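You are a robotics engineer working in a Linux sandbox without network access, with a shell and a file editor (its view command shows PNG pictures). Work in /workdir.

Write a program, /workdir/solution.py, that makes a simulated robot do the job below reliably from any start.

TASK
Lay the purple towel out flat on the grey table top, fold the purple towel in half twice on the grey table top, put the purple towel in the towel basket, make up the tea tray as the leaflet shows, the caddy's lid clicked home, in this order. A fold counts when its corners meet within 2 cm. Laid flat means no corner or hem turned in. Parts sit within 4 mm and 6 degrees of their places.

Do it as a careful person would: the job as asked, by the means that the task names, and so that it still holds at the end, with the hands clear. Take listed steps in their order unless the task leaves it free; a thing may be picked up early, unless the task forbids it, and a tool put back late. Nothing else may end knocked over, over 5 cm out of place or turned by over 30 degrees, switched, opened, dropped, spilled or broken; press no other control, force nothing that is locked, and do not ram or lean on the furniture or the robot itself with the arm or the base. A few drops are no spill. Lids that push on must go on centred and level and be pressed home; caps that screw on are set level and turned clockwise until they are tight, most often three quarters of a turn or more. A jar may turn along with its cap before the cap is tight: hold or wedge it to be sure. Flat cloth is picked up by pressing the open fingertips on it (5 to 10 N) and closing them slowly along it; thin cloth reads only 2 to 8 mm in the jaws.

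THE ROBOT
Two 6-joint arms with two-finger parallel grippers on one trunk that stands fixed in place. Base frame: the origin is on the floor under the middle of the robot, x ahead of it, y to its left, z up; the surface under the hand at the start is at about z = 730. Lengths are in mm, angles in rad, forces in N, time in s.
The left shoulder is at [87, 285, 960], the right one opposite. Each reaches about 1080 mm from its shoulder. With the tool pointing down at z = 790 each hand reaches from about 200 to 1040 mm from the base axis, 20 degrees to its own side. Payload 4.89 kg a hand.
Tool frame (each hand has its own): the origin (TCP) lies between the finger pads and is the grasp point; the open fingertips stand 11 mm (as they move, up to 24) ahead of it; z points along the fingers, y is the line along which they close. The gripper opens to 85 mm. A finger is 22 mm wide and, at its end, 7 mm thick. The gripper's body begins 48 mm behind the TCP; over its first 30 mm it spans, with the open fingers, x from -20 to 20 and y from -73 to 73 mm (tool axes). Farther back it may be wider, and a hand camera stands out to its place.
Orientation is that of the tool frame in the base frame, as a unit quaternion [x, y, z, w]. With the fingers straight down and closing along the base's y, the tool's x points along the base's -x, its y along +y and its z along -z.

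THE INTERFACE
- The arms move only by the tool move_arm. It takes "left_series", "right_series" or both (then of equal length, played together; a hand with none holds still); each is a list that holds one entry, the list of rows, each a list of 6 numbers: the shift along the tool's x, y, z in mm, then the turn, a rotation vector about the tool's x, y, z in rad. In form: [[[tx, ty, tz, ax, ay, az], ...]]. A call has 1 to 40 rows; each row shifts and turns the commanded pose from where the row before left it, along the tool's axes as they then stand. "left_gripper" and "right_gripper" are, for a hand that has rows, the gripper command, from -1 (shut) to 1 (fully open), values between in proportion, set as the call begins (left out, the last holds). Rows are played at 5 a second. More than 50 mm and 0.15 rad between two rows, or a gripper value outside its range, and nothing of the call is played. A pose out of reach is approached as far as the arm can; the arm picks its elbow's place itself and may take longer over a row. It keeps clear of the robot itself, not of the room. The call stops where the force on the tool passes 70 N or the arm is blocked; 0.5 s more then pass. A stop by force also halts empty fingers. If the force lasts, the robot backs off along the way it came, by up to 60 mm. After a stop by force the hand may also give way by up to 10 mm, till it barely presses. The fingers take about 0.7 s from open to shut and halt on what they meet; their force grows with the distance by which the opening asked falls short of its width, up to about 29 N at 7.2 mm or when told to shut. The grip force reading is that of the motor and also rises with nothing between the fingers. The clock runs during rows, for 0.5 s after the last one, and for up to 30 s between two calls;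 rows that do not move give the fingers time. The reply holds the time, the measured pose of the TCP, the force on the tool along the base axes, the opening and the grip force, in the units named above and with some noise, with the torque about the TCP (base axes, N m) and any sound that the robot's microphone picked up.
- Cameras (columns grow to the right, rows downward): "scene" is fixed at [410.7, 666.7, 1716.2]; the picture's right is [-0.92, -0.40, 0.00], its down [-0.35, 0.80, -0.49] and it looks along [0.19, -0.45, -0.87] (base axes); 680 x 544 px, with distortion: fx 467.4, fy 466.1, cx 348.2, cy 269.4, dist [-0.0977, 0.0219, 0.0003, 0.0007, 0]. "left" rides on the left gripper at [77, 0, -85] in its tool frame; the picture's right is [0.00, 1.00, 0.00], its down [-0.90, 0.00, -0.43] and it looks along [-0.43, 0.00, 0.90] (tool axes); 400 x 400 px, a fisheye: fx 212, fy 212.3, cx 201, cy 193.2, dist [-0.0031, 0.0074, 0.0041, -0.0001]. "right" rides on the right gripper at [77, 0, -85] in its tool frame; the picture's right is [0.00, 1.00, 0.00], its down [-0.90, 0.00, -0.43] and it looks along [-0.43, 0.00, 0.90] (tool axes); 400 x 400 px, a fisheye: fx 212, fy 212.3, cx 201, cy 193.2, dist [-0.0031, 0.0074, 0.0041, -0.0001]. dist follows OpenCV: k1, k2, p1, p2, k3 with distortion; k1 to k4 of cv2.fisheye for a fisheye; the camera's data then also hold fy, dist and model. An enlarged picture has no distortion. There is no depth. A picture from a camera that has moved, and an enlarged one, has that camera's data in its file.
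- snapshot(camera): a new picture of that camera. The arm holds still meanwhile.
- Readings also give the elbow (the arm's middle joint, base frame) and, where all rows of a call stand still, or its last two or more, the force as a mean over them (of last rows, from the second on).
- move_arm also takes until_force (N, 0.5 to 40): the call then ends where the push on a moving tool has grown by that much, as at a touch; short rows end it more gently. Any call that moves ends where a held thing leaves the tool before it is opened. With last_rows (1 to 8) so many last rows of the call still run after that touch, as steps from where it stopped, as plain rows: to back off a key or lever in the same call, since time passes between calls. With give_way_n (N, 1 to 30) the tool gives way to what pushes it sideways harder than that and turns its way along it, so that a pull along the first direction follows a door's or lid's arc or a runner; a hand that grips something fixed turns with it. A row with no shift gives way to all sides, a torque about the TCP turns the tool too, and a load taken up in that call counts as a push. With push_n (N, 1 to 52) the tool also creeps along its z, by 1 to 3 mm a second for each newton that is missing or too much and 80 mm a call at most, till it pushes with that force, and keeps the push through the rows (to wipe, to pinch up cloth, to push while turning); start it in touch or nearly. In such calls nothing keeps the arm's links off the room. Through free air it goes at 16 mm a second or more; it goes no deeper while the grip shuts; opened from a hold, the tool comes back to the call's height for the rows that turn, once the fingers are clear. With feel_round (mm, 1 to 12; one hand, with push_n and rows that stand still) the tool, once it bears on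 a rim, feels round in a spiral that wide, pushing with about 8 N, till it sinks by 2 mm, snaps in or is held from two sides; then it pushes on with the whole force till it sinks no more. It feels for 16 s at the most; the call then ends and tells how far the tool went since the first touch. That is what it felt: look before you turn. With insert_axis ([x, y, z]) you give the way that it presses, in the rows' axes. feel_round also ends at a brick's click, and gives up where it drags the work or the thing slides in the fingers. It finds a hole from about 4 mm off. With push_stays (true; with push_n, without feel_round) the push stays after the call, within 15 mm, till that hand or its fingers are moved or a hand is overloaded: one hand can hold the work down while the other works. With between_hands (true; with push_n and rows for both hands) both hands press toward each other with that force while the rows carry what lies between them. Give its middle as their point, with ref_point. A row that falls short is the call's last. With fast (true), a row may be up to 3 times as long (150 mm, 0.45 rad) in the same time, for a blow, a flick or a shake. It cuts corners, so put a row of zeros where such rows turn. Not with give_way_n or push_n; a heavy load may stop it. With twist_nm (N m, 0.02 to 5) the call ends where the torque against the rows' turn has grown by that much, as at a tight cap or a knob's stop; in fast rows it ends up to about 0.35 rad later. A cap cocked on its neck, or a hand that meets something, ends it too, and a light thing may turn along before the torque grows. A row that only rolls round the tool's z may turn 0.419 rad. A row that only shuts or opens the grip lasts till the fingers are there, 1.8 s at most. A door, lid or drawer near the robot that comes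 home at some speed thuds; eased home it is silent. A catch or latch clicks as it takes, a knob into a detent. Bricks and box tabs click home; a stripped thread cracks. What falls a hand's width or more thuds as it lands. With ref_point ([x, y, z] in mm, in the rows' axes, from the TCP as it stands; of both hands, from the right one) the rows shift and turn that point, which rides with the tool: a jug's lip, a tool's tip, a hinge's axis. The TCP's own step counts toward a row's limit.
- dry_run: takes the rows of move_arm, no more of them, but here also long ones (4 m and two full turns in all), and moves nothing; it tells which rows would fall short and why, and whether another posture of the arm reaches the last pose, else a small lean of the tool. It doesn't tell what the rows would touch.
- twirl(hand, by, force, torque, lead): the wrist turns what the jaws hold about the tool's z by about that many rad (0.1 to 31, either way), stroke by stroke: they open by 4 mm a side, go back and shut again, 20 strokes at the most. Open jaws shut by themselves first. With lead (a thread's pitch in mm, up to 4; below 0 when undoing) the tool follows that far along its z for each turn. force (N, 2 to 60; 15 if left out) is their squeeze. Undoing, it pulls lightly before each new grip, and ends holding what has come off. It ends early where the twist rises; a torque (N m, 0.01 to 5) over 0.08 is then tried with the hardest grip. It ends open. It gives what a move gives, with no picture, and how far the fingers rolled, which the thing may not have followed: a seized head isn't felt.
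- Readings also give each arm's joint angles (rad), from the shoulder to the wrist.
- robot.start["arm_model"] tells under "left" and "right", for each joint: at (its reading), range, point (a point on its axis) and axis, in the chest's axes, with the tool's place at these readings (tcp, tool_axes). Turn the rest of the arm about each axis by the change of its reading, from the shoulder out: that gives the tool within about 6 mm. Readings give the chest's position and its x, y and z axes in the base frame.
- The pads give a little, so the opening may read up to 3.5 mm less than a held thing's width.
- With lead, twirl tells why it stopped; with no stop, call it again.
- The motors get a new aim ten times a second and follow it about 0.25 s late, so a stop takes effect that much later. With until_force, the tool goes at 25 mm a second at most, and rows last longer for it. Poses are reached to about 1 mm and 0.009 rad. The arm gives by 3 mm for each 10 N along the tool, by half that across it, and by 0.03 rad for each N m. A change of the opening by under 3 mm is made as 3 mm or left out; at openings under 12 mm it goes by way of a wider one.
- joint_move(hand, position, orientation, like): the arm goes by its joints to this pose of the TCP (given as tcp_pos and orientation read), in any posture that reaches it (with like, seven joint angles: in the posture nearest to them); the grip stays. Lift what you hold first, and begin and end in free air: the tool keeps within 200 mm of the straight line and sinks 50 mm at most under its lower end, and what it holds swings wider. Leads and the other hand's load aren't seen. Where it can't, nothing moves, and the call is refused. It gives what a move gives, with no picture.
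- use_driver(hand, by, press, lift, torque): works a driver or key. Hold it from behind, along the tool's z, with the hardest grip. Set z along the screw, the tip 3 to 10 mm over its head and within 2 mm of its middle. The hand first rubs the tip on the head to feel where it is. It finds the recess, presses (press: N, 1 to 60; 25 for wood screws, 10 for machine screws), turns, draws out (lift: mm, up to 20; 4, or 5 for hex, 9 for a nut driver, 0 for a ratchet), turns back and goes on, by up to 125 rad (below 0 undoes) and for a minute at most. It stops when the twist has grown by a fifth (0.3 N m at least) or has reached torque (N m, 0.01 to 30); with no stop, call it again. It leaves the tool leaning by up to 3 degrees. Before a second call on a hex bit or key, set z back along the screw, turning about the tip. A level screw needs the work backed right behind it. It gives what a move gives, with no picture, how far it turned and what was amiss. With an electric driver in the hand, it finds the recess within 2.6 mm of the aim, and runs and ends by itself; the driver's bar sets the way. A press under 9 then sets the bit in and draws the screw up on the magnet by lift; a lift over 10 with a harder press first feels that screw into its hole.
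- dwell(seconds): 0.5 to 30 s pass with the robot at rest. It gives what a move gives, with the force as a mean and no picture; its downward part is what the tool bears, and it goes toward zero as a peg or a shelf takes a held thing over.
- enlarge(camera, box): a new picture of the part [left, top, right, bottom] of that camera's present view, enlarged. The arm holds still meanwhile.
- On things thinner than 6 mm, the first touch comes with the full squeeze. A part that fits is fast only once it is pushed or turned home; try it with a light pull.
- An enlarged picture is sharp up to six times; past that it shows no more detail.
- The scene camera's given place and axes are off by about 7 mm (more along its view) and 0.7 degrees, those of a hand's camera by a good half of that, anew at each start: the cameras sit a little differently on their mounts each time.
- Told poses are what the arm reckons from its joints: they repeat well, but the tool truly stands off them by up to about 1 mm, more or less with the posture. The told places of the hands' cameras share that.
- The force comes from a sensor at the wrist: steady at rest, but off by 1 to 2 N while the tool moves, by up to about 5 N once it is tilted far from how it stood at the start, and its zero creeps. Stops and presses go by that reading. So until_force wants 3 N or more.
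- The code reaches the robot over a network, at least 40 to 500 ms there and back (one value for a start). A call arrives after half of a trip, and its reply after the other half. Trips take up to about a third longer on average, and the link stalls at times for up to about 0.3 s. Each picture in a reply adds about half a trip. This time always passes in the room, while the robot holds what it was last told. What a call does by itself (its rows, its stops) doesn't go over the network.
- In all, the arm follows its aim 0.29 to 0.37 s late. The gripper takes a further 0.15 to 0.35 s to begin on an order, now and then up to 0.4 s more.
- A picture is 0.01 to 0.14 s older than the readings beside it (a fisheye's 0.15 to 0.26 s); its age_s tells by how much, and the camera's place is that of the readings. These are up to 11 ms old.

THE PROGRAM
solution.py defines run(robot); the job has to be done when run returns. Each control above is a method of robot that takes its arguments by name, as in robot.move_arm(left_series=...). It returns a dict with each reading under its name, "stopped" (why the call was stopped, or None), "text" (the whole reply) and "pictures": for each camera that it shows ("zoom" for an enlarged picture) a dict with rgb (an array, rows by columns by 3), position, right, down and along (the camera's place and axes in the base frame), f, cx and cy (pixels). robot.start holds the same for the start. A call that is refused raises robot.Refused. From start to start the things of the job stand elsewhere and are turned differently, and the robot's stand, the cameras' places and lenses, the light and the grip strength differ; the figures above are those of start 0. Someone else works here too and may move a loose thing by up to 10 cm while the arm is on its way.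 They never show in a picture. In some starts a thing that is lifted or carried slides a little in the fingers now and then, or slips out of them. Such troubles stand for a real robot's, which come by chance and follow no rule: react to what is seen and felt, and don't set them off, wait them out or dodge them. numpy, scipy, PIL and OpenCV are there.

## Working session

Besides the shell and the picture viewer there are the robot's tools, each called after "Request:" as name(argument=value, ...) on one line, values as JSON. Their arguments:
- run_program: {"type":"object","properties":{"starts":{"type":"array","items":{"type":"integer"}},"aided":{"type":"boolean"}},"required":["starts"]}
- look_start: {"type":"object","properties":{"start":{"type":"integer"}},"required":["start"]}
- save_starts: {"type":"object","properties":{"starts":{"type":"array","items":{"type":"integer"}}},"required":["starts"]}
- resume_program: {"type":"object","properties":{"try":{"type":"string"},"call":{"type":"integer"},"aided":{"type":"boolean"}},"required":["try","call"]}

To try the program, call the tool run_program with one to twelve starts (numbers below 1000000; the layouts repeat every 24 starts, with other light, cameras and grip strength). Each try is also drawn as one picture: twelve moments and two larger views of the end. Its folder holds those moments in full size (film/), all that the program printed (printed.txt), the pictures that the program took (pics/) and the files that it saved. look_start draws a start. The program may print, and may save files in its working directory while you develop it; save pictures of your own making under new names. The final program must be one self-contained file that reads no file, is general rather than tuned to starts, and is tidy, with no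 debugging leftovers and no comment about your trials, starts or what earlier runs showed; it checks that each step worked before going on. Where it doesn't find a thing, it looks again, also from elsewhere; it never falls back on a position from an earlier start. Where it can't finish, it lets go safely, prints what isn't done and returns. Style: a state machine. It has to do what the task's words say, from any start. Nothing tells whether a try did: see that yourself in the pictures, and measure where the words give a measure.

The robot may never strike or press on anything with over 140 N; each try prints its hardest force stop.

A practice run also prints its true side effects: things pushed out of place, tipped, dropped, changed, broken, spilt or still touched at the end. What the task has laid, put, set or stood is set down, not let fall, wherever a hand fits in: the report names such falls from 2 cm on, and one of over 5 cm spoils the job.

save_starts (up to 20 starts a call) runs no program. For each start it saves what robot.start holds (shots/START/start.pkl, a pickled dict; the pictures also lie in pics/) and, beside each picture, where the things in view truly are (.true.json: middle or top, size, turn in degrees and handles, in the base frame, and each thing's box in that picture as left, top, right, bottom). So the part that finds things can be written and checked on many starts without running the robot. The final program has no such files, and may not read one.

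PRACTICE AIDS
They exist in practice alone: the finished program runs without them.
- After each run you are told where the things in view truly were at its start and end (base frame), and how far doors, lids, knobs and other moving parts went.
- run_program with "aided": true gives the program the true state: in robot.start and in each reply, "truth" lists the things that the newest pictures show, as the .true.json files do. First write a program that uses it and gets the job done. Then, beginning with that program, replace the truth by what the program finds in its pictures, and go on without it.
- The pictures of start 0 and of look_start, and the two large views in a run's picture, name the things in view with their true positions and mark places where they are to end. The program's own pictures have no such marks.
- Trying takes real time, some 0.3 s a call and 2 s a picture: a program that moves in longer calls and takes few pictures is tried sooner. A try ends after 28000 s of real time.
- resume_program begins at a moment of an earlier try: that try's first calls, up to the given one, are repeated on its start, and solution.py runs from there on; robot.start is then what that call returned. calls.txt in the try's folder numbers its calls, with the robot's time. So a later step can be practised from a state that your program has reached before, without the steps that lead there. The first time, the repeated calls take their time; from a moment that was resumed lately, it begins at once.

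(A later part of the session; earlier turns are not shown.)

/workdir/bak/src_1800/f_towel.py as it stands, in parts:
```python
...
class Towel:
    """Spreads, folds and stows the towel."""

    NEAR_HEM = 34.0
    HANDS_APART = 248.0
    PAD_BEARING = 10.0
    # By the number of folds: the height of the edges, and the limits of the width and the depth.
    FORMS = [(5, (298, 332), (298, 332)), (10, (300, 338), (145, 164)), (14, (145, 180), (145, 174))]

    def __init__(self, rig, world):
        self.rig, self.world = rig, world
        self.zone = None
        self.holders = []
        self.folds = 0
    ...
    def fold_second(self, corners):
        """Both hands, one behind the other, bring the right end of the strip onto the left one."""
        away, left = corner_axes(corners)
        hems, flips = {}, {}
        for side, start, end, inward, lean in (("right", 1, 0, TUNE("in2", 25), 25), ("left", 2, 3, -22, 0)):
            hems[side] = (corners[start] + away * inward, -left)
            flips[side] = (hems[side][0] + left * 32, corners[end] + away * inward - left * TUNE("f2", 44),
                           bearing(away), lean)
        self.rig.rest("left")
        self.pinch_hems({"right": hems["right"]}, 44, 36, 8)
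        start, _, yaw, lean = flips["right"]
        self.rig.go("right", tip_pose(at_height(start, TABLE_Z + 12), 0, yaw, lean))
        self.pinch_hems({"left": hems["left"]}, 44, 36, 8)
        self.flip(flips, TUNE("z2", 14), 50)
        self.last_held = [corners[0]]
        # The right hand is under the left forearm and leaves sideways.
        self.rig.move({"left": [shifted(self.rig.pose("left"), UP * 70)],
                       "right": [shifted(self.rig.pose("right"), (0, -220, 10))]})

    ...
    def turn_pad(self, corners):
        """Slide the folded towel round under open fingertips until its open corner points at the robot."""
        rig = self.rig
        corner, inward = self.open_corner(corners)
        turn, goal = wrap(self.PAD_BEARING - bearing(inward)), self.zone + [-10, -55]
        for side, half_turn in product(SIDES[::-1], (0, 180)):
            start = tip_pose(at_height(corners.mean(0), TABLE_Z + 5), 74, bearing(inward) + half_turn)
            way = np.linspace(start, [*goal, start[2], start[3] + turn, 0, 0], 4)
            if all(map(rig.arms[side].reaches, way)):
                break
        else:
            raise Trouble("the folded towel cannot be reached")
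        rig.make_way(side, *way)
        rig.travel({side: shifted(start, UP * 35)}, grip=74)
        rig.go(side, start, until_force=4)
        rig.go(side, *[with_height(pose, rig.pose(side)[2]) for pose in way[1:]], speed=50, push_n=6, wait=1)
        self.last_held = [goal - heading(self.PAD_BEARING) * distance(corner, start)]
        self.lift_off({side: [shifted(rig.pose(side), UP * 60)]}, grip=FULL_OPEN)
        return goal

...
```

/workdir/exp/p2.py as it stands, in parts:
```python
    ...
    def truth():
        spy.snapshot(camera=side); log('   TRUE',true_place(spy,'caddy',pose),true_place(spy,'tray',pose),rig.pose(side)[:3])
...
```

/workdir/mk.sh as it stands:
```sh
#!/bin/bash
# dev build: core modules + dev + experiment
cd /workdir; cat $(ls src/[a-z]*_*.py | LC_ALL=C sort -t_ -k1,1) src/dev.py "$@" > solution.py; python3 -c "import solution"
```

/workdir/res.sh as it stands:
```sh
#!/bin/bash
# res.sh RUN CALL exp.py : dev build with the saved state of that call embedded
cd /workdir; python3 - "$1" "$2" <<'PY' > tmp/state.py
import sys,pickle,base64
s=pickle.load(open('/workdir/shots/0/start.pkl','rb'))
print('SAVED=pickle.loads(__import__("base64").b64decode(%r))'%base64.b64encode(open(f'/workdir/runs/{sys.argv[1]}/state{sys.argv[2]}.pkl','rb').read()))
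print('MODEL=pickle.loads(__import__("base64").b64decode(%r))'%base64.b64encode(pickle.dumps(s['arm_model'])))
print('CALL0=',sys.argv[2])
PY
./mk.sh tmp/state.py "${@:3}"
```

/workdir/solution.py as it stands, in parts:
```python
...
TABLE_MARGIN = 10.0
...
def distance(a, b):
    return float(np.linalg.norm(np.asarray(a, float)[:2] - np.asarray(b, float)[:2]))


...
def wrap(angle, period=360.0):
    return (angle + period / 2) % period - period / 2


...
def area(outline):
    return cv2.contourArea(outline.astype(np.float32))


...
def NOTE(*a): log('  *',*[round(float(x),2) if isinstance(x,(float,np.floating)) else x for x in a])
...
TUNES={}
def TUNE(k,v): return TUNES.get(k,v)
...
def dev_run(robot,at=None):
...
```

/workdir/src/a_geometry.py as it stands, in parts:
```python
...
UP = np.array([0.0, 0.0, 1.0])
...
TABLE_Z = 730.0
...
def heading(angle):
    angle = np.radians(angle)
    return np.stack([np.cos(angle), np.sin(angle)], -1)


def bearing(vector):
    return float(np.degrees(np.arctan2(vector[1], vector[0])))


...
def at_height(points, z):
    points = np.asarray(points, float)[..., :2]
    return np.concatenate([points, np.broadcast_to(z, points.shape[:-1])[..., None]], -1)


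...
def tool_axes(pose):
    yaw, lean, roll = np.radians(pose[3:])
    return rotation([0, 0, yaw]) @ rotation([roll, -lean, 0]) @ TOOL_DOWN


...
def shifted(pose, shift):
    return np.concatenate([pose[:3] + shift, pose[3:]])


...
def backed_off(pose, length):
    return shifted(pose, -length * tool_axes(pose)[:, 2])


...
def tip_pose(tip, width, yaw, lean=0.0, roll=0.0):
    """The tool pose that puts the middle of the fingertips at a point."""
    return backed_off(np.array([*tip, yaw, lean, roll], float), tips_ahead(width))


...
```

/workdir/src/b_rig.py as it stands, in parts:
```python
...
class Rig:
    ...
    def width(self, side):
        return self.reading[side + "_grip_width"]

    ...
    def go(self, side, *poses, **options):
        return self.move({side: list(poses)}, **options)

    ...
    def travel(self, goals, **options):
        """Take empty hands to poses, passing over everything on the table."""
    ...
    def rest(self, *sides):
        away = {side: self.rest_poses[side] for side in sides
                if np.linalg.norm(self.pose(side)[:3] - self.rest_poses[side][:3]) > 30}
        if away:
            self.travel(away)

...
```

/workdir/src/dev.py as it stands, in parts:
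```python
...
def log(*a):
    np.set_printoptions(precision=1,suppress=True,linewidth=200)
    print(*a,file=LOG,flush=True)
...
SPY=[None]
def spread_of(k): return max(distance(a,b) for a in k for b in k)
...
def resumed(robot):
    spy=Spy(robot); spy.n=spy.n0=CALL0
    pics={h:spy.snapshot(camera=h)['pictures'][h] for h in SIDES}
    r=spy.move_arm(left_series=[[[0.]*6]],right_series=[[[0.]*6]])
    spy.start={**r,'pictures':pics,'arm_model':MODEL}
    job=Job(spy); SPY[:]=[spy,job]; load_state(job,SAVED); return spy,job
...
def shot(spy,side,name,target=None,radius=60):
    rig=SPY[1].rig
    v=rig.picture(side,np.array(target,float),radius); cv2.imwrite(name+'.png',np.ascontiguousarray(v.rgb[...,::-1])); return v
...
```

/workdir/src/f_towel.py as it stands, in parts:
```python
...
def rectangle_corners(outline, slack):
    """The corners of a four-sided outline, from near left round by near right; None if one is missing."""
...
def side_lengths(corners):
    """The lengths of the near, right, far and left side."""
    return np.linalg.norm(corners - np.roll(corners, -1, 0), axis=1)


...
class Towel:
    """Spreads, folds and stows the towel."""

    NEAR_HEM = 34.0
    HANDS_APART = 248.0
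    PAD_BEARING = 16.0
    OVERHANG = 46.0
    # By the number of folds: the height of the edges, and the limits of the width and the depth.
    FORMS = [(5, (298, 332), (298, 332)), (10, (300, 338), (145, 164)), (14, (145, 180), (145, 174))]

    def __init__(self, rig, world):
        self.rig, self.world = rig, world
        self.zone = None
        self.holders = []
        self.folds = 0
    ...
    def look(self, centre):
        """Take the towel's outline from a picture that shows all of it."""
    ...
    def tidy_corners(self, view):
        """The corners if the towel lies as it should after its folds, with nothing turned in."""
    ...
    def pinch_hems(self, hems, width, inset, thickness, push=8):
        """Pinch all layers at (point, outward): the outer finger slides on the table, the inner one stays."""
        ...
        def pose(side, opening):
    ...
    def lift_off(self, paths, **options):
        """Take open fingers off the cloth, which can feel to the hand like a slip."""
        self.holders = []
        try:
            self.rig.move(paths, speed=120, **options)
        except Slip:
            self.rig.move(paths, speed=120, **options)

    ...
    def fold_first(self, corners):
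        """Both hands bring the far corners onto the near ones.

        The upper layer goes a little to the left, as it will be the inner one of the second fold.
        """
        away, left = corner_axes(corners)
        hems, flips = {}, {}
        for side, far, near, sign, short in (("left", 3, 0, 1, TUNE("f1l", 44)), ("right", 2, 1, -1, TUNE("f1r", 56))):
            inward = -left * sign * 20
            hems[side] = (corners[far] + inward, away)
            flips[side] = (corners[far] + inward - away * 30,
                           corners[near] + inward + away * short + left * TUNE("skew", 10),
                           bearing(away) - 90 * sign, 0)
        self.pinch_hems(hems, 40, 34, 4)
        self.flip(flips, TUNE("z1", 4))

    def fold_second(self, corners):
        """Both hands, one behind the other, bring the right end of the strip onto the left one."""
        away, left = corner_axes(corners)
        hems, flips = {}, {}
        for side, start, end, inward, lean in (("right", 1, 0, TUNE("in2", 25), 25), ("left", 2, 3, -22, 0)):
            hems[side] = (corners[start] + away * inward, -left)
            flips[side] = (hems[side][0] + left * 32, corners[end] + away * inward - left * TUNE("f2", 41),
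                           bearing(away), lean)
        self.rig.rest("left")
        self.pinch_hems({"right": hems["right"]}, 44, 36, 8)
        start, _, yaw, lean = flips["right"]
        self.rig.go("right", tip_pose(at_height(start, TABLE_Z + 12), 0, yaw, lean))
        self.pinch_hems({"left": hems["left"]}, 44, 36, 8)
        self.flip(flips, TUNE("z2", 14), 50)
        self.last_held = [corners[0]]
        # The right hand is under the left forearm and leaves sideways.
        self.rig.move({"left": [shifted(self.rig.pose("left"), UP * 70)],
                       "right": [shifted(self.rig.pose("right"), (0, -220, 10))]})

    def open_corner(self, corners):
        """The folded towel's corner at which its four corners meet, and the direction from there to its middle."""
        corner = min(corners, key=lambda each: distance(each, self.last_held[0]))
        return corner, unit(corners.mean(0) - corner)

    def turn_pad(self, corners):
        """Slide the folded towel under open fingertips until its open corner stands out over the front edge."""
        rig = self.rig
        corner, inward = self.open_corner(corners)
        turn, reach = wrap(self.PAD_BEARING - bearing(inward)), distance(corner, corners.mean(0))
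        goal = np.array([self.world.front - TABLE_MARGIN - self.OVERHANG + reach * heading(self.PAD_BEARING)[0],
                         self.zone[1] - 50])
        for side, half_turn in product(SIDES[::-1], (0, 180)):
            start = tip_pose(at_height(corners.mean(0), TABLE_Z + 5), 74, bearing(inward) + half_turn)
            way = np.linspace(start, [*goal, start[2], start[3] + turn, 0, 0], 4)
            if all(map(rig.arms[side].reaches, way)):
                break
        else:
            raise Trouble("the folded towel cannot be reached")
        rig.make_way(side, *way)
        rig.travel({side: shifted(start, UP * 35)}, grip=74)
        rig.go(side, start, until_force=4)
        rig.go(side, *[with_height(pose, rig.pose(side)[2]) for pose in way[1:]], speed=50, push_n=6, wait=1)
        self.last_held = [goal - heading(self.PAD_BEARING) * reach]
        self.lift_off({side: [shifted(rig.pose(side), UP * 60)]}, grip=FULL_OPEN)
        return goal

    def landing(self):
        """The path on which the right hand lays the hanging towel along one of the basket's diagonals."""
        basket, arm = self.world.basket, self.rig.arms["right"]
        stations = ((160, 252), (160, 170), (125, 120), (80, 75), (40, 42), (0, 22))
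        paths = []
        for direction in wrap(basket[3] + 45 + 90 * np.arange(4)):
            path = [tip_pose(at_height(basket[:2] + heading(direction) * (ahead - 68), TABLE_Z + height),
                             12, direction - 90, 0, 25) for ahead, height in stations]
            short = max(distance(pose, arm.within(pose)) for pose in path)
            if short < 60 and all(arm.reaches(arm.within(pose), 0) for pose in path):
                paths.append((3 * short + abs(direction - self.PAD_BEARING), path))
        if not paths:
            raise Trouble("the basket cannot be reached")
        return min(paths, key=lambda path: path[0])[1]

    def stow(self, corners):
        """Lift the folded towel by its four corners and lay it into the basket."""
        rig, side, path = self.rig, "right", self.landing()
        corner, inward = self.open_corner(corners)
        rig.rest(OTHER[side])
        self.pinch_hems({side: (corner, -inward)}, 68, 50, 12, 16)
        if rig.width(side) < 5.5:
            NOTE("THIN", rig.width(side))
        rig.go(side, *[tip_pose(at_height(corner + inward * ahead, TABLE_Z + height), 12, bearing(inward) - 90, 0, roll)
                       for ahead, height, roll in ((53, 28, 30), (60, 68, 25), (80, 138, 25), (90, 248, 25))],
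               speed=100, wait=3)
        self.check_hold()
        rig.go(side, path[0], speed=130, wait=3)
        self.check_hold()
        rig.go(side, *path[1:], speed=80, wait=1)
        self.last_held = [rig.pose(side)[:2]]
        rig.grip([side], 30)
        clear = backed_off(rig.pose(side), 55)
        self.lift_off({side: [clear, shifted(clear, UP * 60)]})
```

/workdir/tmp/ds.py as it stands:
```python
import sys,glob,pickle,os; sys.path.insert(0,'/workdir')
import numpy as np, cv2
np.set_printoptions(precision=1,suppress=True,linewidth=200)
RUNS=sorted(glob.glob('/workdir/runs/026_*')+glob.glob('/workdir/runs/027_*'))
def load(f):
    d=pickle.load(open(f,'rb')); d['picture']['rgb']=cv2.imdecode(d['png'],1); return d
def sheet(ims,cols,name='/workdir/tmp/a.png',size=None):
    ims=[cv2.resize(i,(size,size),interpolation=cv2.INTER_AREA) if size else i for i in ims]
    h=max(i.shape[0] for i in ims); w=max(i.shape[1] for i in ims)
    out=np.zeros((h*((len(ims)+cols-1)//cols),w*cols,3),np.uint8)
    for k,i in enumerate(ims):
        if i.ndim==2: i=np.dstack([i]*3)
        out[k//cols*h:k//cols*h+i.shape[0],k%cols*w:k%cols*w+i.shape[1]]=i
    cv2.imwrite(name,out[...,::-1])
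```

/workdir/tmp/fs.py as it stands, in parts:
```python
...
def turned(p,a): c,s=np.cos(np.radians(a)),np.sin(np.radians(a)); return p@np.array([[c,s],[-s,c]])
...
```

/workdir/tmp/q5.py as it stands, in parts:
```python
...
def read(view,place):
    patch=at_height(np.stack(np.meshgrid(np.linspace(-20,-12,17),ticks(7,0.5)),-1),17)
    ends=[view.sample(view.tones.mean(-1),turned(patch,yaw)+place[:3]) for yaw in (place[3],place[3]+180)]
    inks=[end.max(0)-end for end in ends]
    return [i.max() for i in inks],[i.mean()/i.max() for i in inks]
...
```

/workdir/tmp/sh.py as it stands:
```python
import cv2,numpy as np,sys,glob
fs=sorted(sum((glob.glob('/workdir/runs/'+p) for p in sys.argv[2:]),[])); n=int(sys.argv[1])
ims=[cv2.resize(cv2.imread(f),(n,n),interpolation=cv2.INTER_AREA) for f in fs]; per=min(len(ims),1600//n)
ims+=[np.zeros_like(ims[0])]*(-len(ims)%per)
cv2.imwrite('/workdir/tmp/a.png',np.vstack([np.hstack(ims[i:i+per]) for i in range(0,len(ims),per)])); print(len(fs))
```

```bash
cd /workdir; grep -v "^   #" runs/057_start92/log.txt | cut -c1-330
```

```text
428 -100 -30/60 False ok | -45/60 True row 1, 2, 3, 4joint 6 at its end (1 is | -45/70 False row 1, 2, 3, 4joint 6 at its end (1 is | -60/60 True row 1, 2, 3, 4joint 6 at its end (1 is | -60/75 False row 1, 2, 3, 4joint 6 at its end (1 is
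428 0 -30/60 False row 1, 2, 3, 4joint 6 at its end (1 is | -45/60 True row 1, 2, 3, 4joint 6 at its end (1 is | -45/70 False row 1, 2, 3, 4joint 6 at its end (1 is | -60/60 True row 1, 2, 3, 4joint 6 at its end (1 is | -60/75 True row 1, 2, 3, 4joint 6 at its end (1 is
428 100 -30/60 False row 1, 2, 3, 4the arm would meet the o | -45/60 True row 1, 2, 3, 4joint 6 at its end (1 is | -45/70 False row 1, 2, 3, 4the arm would meet the o | -60/60 True row 1, 2, 3, 4joint 6 at its end (1 is | -60/75 True row 1, 2, 3, 4joint 6 at its end (1 is
528 -100 -30/60 True ok | -45/60 False row 1, 2, 3, 4joint 6 at its end (1 is | -45/70 False row 1, 2, 3, 4joint 6 at its end (1 is | -60/60 True row 1, 2, 3, 4joint 6 at its end (1 is | -60/75 False row 1, 2, 3, 4joint 6 at its end (1 is
528 0 -30/60 False ok | -45/60 False row 1, 2, 3, 4joint 6 at its end (1 is | -45/70 False row 1, 2, 3, 4joint 6 at its end (1 is | -60/60 True row 1, 2, 3, 4joint 6 at its end (1 is | -60/75 False row 1, 2, 3, 4joint 6 at its end (1 is
528 100 -30/60 False row 1, 2, 3joint 6 at its end (1 is | -45/60 True row 1, 2, 3, 4joint 6 at its end (1 is | -45/70 False row 1, 2, 3, 4joint 6 at its end (1 is | -60/60 True row 1, 2, 3, 4joint 6 at its end (1 is | -60/75 True row 1, 2, 3, 4joint 6 at its end (1 is
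C pad spread 21 [[0, 0, 0], [-1, 4, 4], [-16, 10, 7], [1, -3, 26]] z [3.0, 7.0, 10.0, 29.0] w 84.8 [567. -57. 733.] n 201
C pinched spread 19 [[-3, -11, -3], [-5, -6, 1], [-9, -1, 8], [-22, -11, 37]] z [5.0, 9.0, 16.0, 45.0] w 9.2 [604. -50. 735.] n 209
C over spread 15 [[-2, -12, -2], [-4, -7, 2], [-7, -2, 10], [-17, -10, 40]] z [251.0, 255.0, 263.0, 293.0] w 8.0 [ 818. -243.  981.] n 215
C landed spread 16 [[-2, -12, -2], [-4, -7, 2], [-7, -2, 9], [-17, -10, 39]] z [22.0, 26.0, 33.0, 63.0] w 8.0 [ 712. -361.  752.] n 217
C opened spread 12 [[-12, -13, -3], [-14, -8, 0], [-18, -2, 10], [-12, -11, 42]] z [21.0, 24.0, 34.0, 66.0] w 30.0 [ 706. -369.  751.] n 219
C off spread 24 [[0, 0, 0], [-8, 5, 3], [-21, 12, 2], [-15, 0, 23]] z [7.0, 10.0, 9.0, 30.0] w 30.0 [ 694. -381.  737.] n 221
  * tidy? 2 [[654.0, -234.0], [669.0, -398.0], [836.0, -376.0], [815.0, -216.0]] [165.1 168.8 161.8 161.8] [-0.4 -9.5 -2.8 -4. ] 1.0 0.21
real 121.05926966667175
```

```bash
cd /workdir && cat > exp/s9.py <<'EOF'
def crel(spy,label,inward,ref=None):
    spy.snapshot(camera='scene'); t=spy.truth['purple towel'][0]; k=np.array(t['own_corners']); k=k[ORDER[0]] if ORDER else k
    if not ORDER: ORDER.append(np.argsort(k[:,2])); k=k[ORDER[0]]
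    p=SPY[1].rig.pose('right'); tip=p[:3]+tool_axes(p)[:,2]*23 if ref is None else k[0]
    log('C',label,'spread %.0f'%spread_of(k),turned(k-tip,-inward).round().astype(int).tolist(),'z',(k[:,2]-730).round().tolist(),'w',SPY[1].rig.width('right'),k[0].round(),'n',spy.n)
ORDER=[]
def run(robot):
    import traceback
    spy,job=resumed(robot); rig,T,w=job.rig,job.towel,job.world; k=job.corners; side='right'
    try:
        rig.rest('left')
        path=T.landing(); corner,inward=T.open_corner(k); a=bearing(inward); b=path[0][3]+90
        crel(spy,'pad',a,1)
        T.pinch_hems({side: (corner, -inward)}, 78, 64, 12, 16)
        for ahead, height, roll in ((67, 28, 30), (74, 68, 25), (90, 138, 25), (100, 248, 25)):
            rig.go(side, tip_pose(at_height(corner + inward * ahead, TABLE_Z + height), 12, bearing(inward) - 90, 0, roll),speed=100)
        rig.go(side, path[0], speed=130, wait=3)
        end=shifted(path[-1],at_height(heading(b)*14,20.))
        rig.go(side, *path[1:-1], end, speed=80, wait=1); crel(spy,'landed',b)
        c=at_height(rig.pose(side),745.)
        rig.go(side,shifted(end,at_height(-heading(b)*22,0.)),grip=70,speed=30,wait=2); crel(spy,'opened',b)
        clear = backed_off(rig.pose(side), 55)
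        T.lift_off({side: [clear, shifted(clear, UP * 60)]}); crel(spy,'off',b,1); shot(spy,side,'a4',c,100)
        T.tidy_corners(T.look(w.basket[:2]))
        # stroke / press the corner afterwards
        c=np.mean(spy.truth['purple towel'][0]['own_corners'],0)[:2]
        p=tip_pose(at_height(c+heading(b)*35,740.),0,b-90)
        rig.travel({side:shifted(p,UP*35)},grip=0); rig.go(side,p,until_force=8); rig.go(side,shifted(p,UP*60),speed=80); crel(spy,'pressed',b,1)
    except Exception: log(traceback.format_exc())
    log('real',time.time()-spy.t0)
EOF
./res.sh 048_start92 197 exp/s9.py
```

```text
(no output)
```

Request:
resume_program(try="048_start92", call=197, aided=true)

```text
start 92: the program ran to its end; ended at 504 s after 29 calls; force stops 0; side effects: none; picture: runs/058_start92/film.png
truly, at the start (base frame, mm): purple towel middle [667.0, 140.0, 750.0], its own corners [[571.0, 178.0, 734.0], [628.0, 77.0, 733.0], [641.0, 22.0, 737.0], [775.0, 261.0, 738.0]], 33% lying open; grey table top top [858.0, 70.0, 730.0], turned -90.0 degrees; chaki basket top [754.0, -297.0, 734.0], turned -87.0 degrees; lacquer tea tray middle [599.0, 419.0, 740.0], turned -97.0 degrees; clay teapot middle [865.0, 537.0, 762.0], turned 54.0 degrees; tea strainer middle [905.0, 348.0, 749.0], turned 17.0 degrees; clay teapot lid middle [946.0, 204.0, 744.0], turned -127.0 degrees; copper caddy middle [534.0, 32.0, 762.0], turned -106.0 degrees; inner caddy lid middle [539.0, -306.0, 739.0], turned -121.0 degrees; celadon cup middle [996.0, 338.0, 758.0], turned 179.0 degrees; celadon cup middle [850.0, -119.0, 758.0], turned 93.0 degrees; wrapped sweet middle [856.0, 108.0, 738.0], turned -73.0 degrees; outer caddy lid middle [650.0, -465.0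, 745.0], turned 102.0 degrees; towel basket middle [754.0, -297.0, 744.0], turned -87.0 degrees
truly, at the end (base frame, mm): purple towel middle [756.0, -302.0, 746.0], its own corners [[699.0, -381.0, 737.0], [686.0, -385.0, 761.0], [675.0, -380.0, 739.0], [686.0, -378.0, 738.0]], 26% lying open; grey table top top [858.0, 70.0, 730.0], turned -90.0 degrees; chaki basket top [754.0, -297.0, 734.0], turned -87.0 degrees; lacquer tea tray middle [599.0, 419.0, 740.0], turned -97.0 degrees; clay teapot middle [865.0, 537.0, 762.0], turned 54.0 degrees; tea strainer middle [905.0, 348.0, 749.0], turned 17.0 degrees; clay teapot lid middle [946.0, 204.0, 744.0], turned -127.0 degrees; copper caddy middle [843.0, 439.0, 762.0], turned -66.0 degrees; inner caddy lid middle [539.0, -306.0, 739.0], turned -121.0 degrees; celadon cup middle [996.0, 338.0, 758.0], turned 179.0 degrees; celadon cup middle [861.0, 258.0, 758.0], turned 123.0 degrees; wrapped sweet middle [781.0, 358.0, 738.0], turned -74.0 degrees; outer caddy lid middle [539.0, -420.0, 745.0], turned 142.0 degrees; towel basket middle [754.0, -297.0, 744.0], turned -87.0 degrees
```

```bash
cd /workdir; grep -v "^   #" runs/058_start92/log.txt | cut -c1-330;  python3 tmp/sh.py 500 '05[78]_*/a?.png'
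```

```text
C pad spread 21 [[0, 0, 0], [-1, 4, 4], [-16, 10, 7], [1, -3, 26]] z [3.0, 7.0, 10.0, 29.0] w 84.8 [567. -57. 733.] n 201
C landed spread 16 [[-2, -13, -2], [-4, -8, 3], [-7, -2, 10], [-18, -10, 40]] z [41.0, 46.0, 53.0, 83.0] w 8.4 [ 722. -352.  771.] n 215
C opened spread 24 [[-17, -16, -36], [-24, -5, -35], [-33, 2, -33], [-28, -9, -12]] z [7.0, 8.0, 10.0, 31.0] w 70.3 [ 699. -380.  737.] n 217
C off spread 24 [[0, 0, 0], [-7, 11, 1], [-16, 18, 3], [-11, 6, 24]] z [7.0, 8.0, 10.0, 31.0] w 70.3 [ 699. -380.  737.] n 219
  * tidy? 2 [[667.0, -226.0], [673.0, -390.0], [840.0, -378.0], [827.0, -216.0]] [164.7 168.1 162.1 160.5] [ 0.4 -8.6 -2.6 -3.8] 1.0 0.19
C pressed spread 24 [[0, 0, 0], [-6, 12, 1], [-15, 18, 2], [-12, 7, 24]] z [7.0, 8.0, 9.0, 31.0] w 0.0 [ 699. -381.  737.] n 226
real 118.1832103729248
2
```

View /workdir/tmp/a.png

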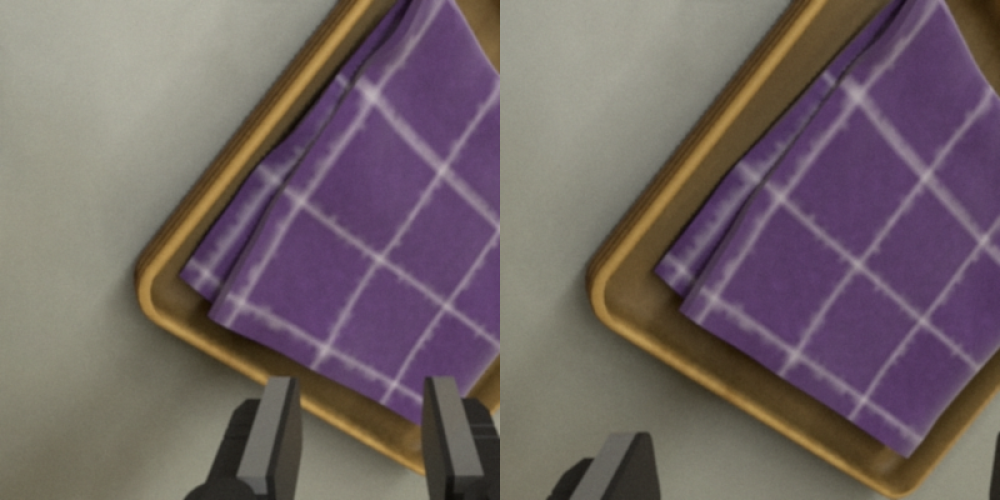

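```bash
cd /workdir && python3 - <<'EOF'
p='src/f_towel.py'; s=open(p).read()
def rep(a,b):
    global s
    assert s.count(a)==1,(s.count(a),a); s=s.replace(a,b)
rep("PAD_BEARING = 16.0\n    OVERHANG = 46.0","PAD_BEARING = 10.0")
rep('''        """Slide the folded towel under open fingertips until its open corner stands out over the front edge."""''',
'''        """Slide the folded towel round under open fingertips until its open corner points at the robot."""''')
rep('''        turn, reach = wrap(self.PAD_BEARING - bearing(inward)), distance(corner, corners.mean(0))
        goal = np.array([self.world.front - TABLE_MARGIN - self.OVERHANG + reach * heading(self.PAD_BEARING)[0],
                         self.zone[1] - 50])
''','''        turn, goal = wrap(self.PAD_BEARING - bearing(inward)), self.zone + [-10, -55]
''')
rep("heading(self.PAD_BEARING) * reach]","heading(self.PAD_BEARING) * distance(corner, start)]")
rep('TUNE("f1l", 44)','TUNE("f1l", 45)'); rep('TUNE("f1r", 56)','TUNE("f1r", 55)'); rep('TUNE("f2", 41)','TUNE("f2", 44)')
rep("(ahead - 68)","(ahead - 58)")
rep('''68, 50, 12, 16)
        if rig.width(side) < 5.5:
            NOTE("THIN", rig.width(side))
''','''76, 62, 12, 16)
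''')
rep("((53, 28, 30), (60, 68, 25), (80, 138, 25), (90, 248, 25))","((65, 28, 30), (72, 68, 25), (90, 138, 25), (100, 248, 25))")
rep("stations = ((160, 252), (160, 170), (125, 120), (80, 75), (40, 42), (0, 22))","stations = ((150, 252), (150, 165), (118, 116), (76, 73), (38, 42), (0, 22))")
open(p,'w').write(s)
EOF
cat > exp/full.py <<'EOF'
def run(robot):
    TUNES.update(surveys=5,skip=4,calls=800)
    dev_run(robot)
EOF
./mk.sh exp/full.py; cat > tmp/rc.py <<'EOF'
from ds import *
from solution import *
import glob
for f in sorted(glob.glob('/workdir/runs/04[6-8]_*/towel*.pkl')):
    o=load(f)['outline']; a,b=rectangle_corners(o,12),rectangle_corners(o,22)
    if area(o)<62000 and ((a is None)!=(b is None) or a is not None and abs(a-b).max()>3): print(f[14:],int(area(o)),None if a is None else side_lengths(a).round(),None if b is None else side_lengths(b).round())
EOF
cd tmp && python3 rc.py
```

```text
048_start78/towel1.pkl 31344 None [155. 189. 161. 221.]
048_start78/towel2.pkl 31294 None [155. 189. 162. 219.]
048_start81/towel1.pkl 33306 None [206. 162. 152. 218.]
048_start81/towel2.pkl 33297 None [206. 159. 155. 217.]
048_start82/towel1.pkl 33499 None [196. 174. 156. 221.]
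048_start82/towel2.pkl 33363 None [196. 174. 154. 222.]
048_start82/towel3.pkl 29261 [ 84. 318.  50. 298.] [ 83. 319.  55. 300.]
048_start82/towel4.pkl 29287 None [ 83. 317.  56. 301.]
048_start82/towel5.pkl 35268 None [ 33. 352. 118. 316.]
048_start82/towel6.pkl 34647 None [188. 352.  14. 335.]
048_start83/towel1.pkl 30372 None [204. 121. 169. 226.]
048_start83/towel2.pkl 30408 None [165. 157. 178. 226.]
048_start83/towel3.pkl 30280 None [164. 160. 176. 225.]
048_start84/towel1.pkl 33755 None [214. 178. 140. 212.]
048_start84/towel2.pkl 33815 None [214. 166. 152. 212.]
048_start84/towel3.pkl 33829 None [214. 171. 148. 213.]
048_start85/towel1.pkl 32205 None [210. 126. 177. 212.]
048_start85/towel2.pkl 32194 None [210. 126. 179. 211.]
048_start85/towel5.pkl 32828 None [155. 331.  33. 381.]
048_start85/towel6.pkl 32820 None [155. 328.  40. 378.]
048_start86/towel1.pkl 33539 None [206. 162. 153. 218.]
048_start86/towel2.pkl 33467 None [206. 160. 155. 217.]
048_start87/towel1.pkl 33516 None [207. 167. 146. 219.]
048_start87/towel2.pkl 33611 None [207. 162. 153. 219.]
048_start87/towel3.pkl 33509 None [206. 160. 155. 218.]
048_start87/towel4.pkl 33571 None [205. 158. 157. 219.]
048_start87/towel5.pkl 33496 None [205. 159. 155. 217.]
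048_start89/towel1.pkl 34992 None [216. 169. 157. 218.]
048_start89/towel2.pkl 34851 None [216. 168. 155. 219.]
048_start90/towel1.pkl 30582 None [208. 130. 163. 217.]
048_start90/towel2.pkl 30566 None [153. 174. 174. 217.]
048_start91/towel1.pkl 37102 None [220. 186. 143. 222.]
048_start91/towel2.pkl 37076 None [219. 181. 149. 223.]
048_start91/towel3.pkl 37168 None [221. 156. 170. 222.]
048_start91/towel5.pkl 50189 None [328. 153. 320. 158.]
048_start91/towel6.pkl 51922 [316. 148. 314. 171.] [315. 158. 314. 171.]
048_start92/towel1.pkl 33611 None [207. 160. 159. 218.]
048_start92/towel2.pkl 33588 None [207. 160. 160. 219.]
048_start92/towel7.pkl 25042 [158. 172. 161. 135.] [157. 172. 161. 143.]
```

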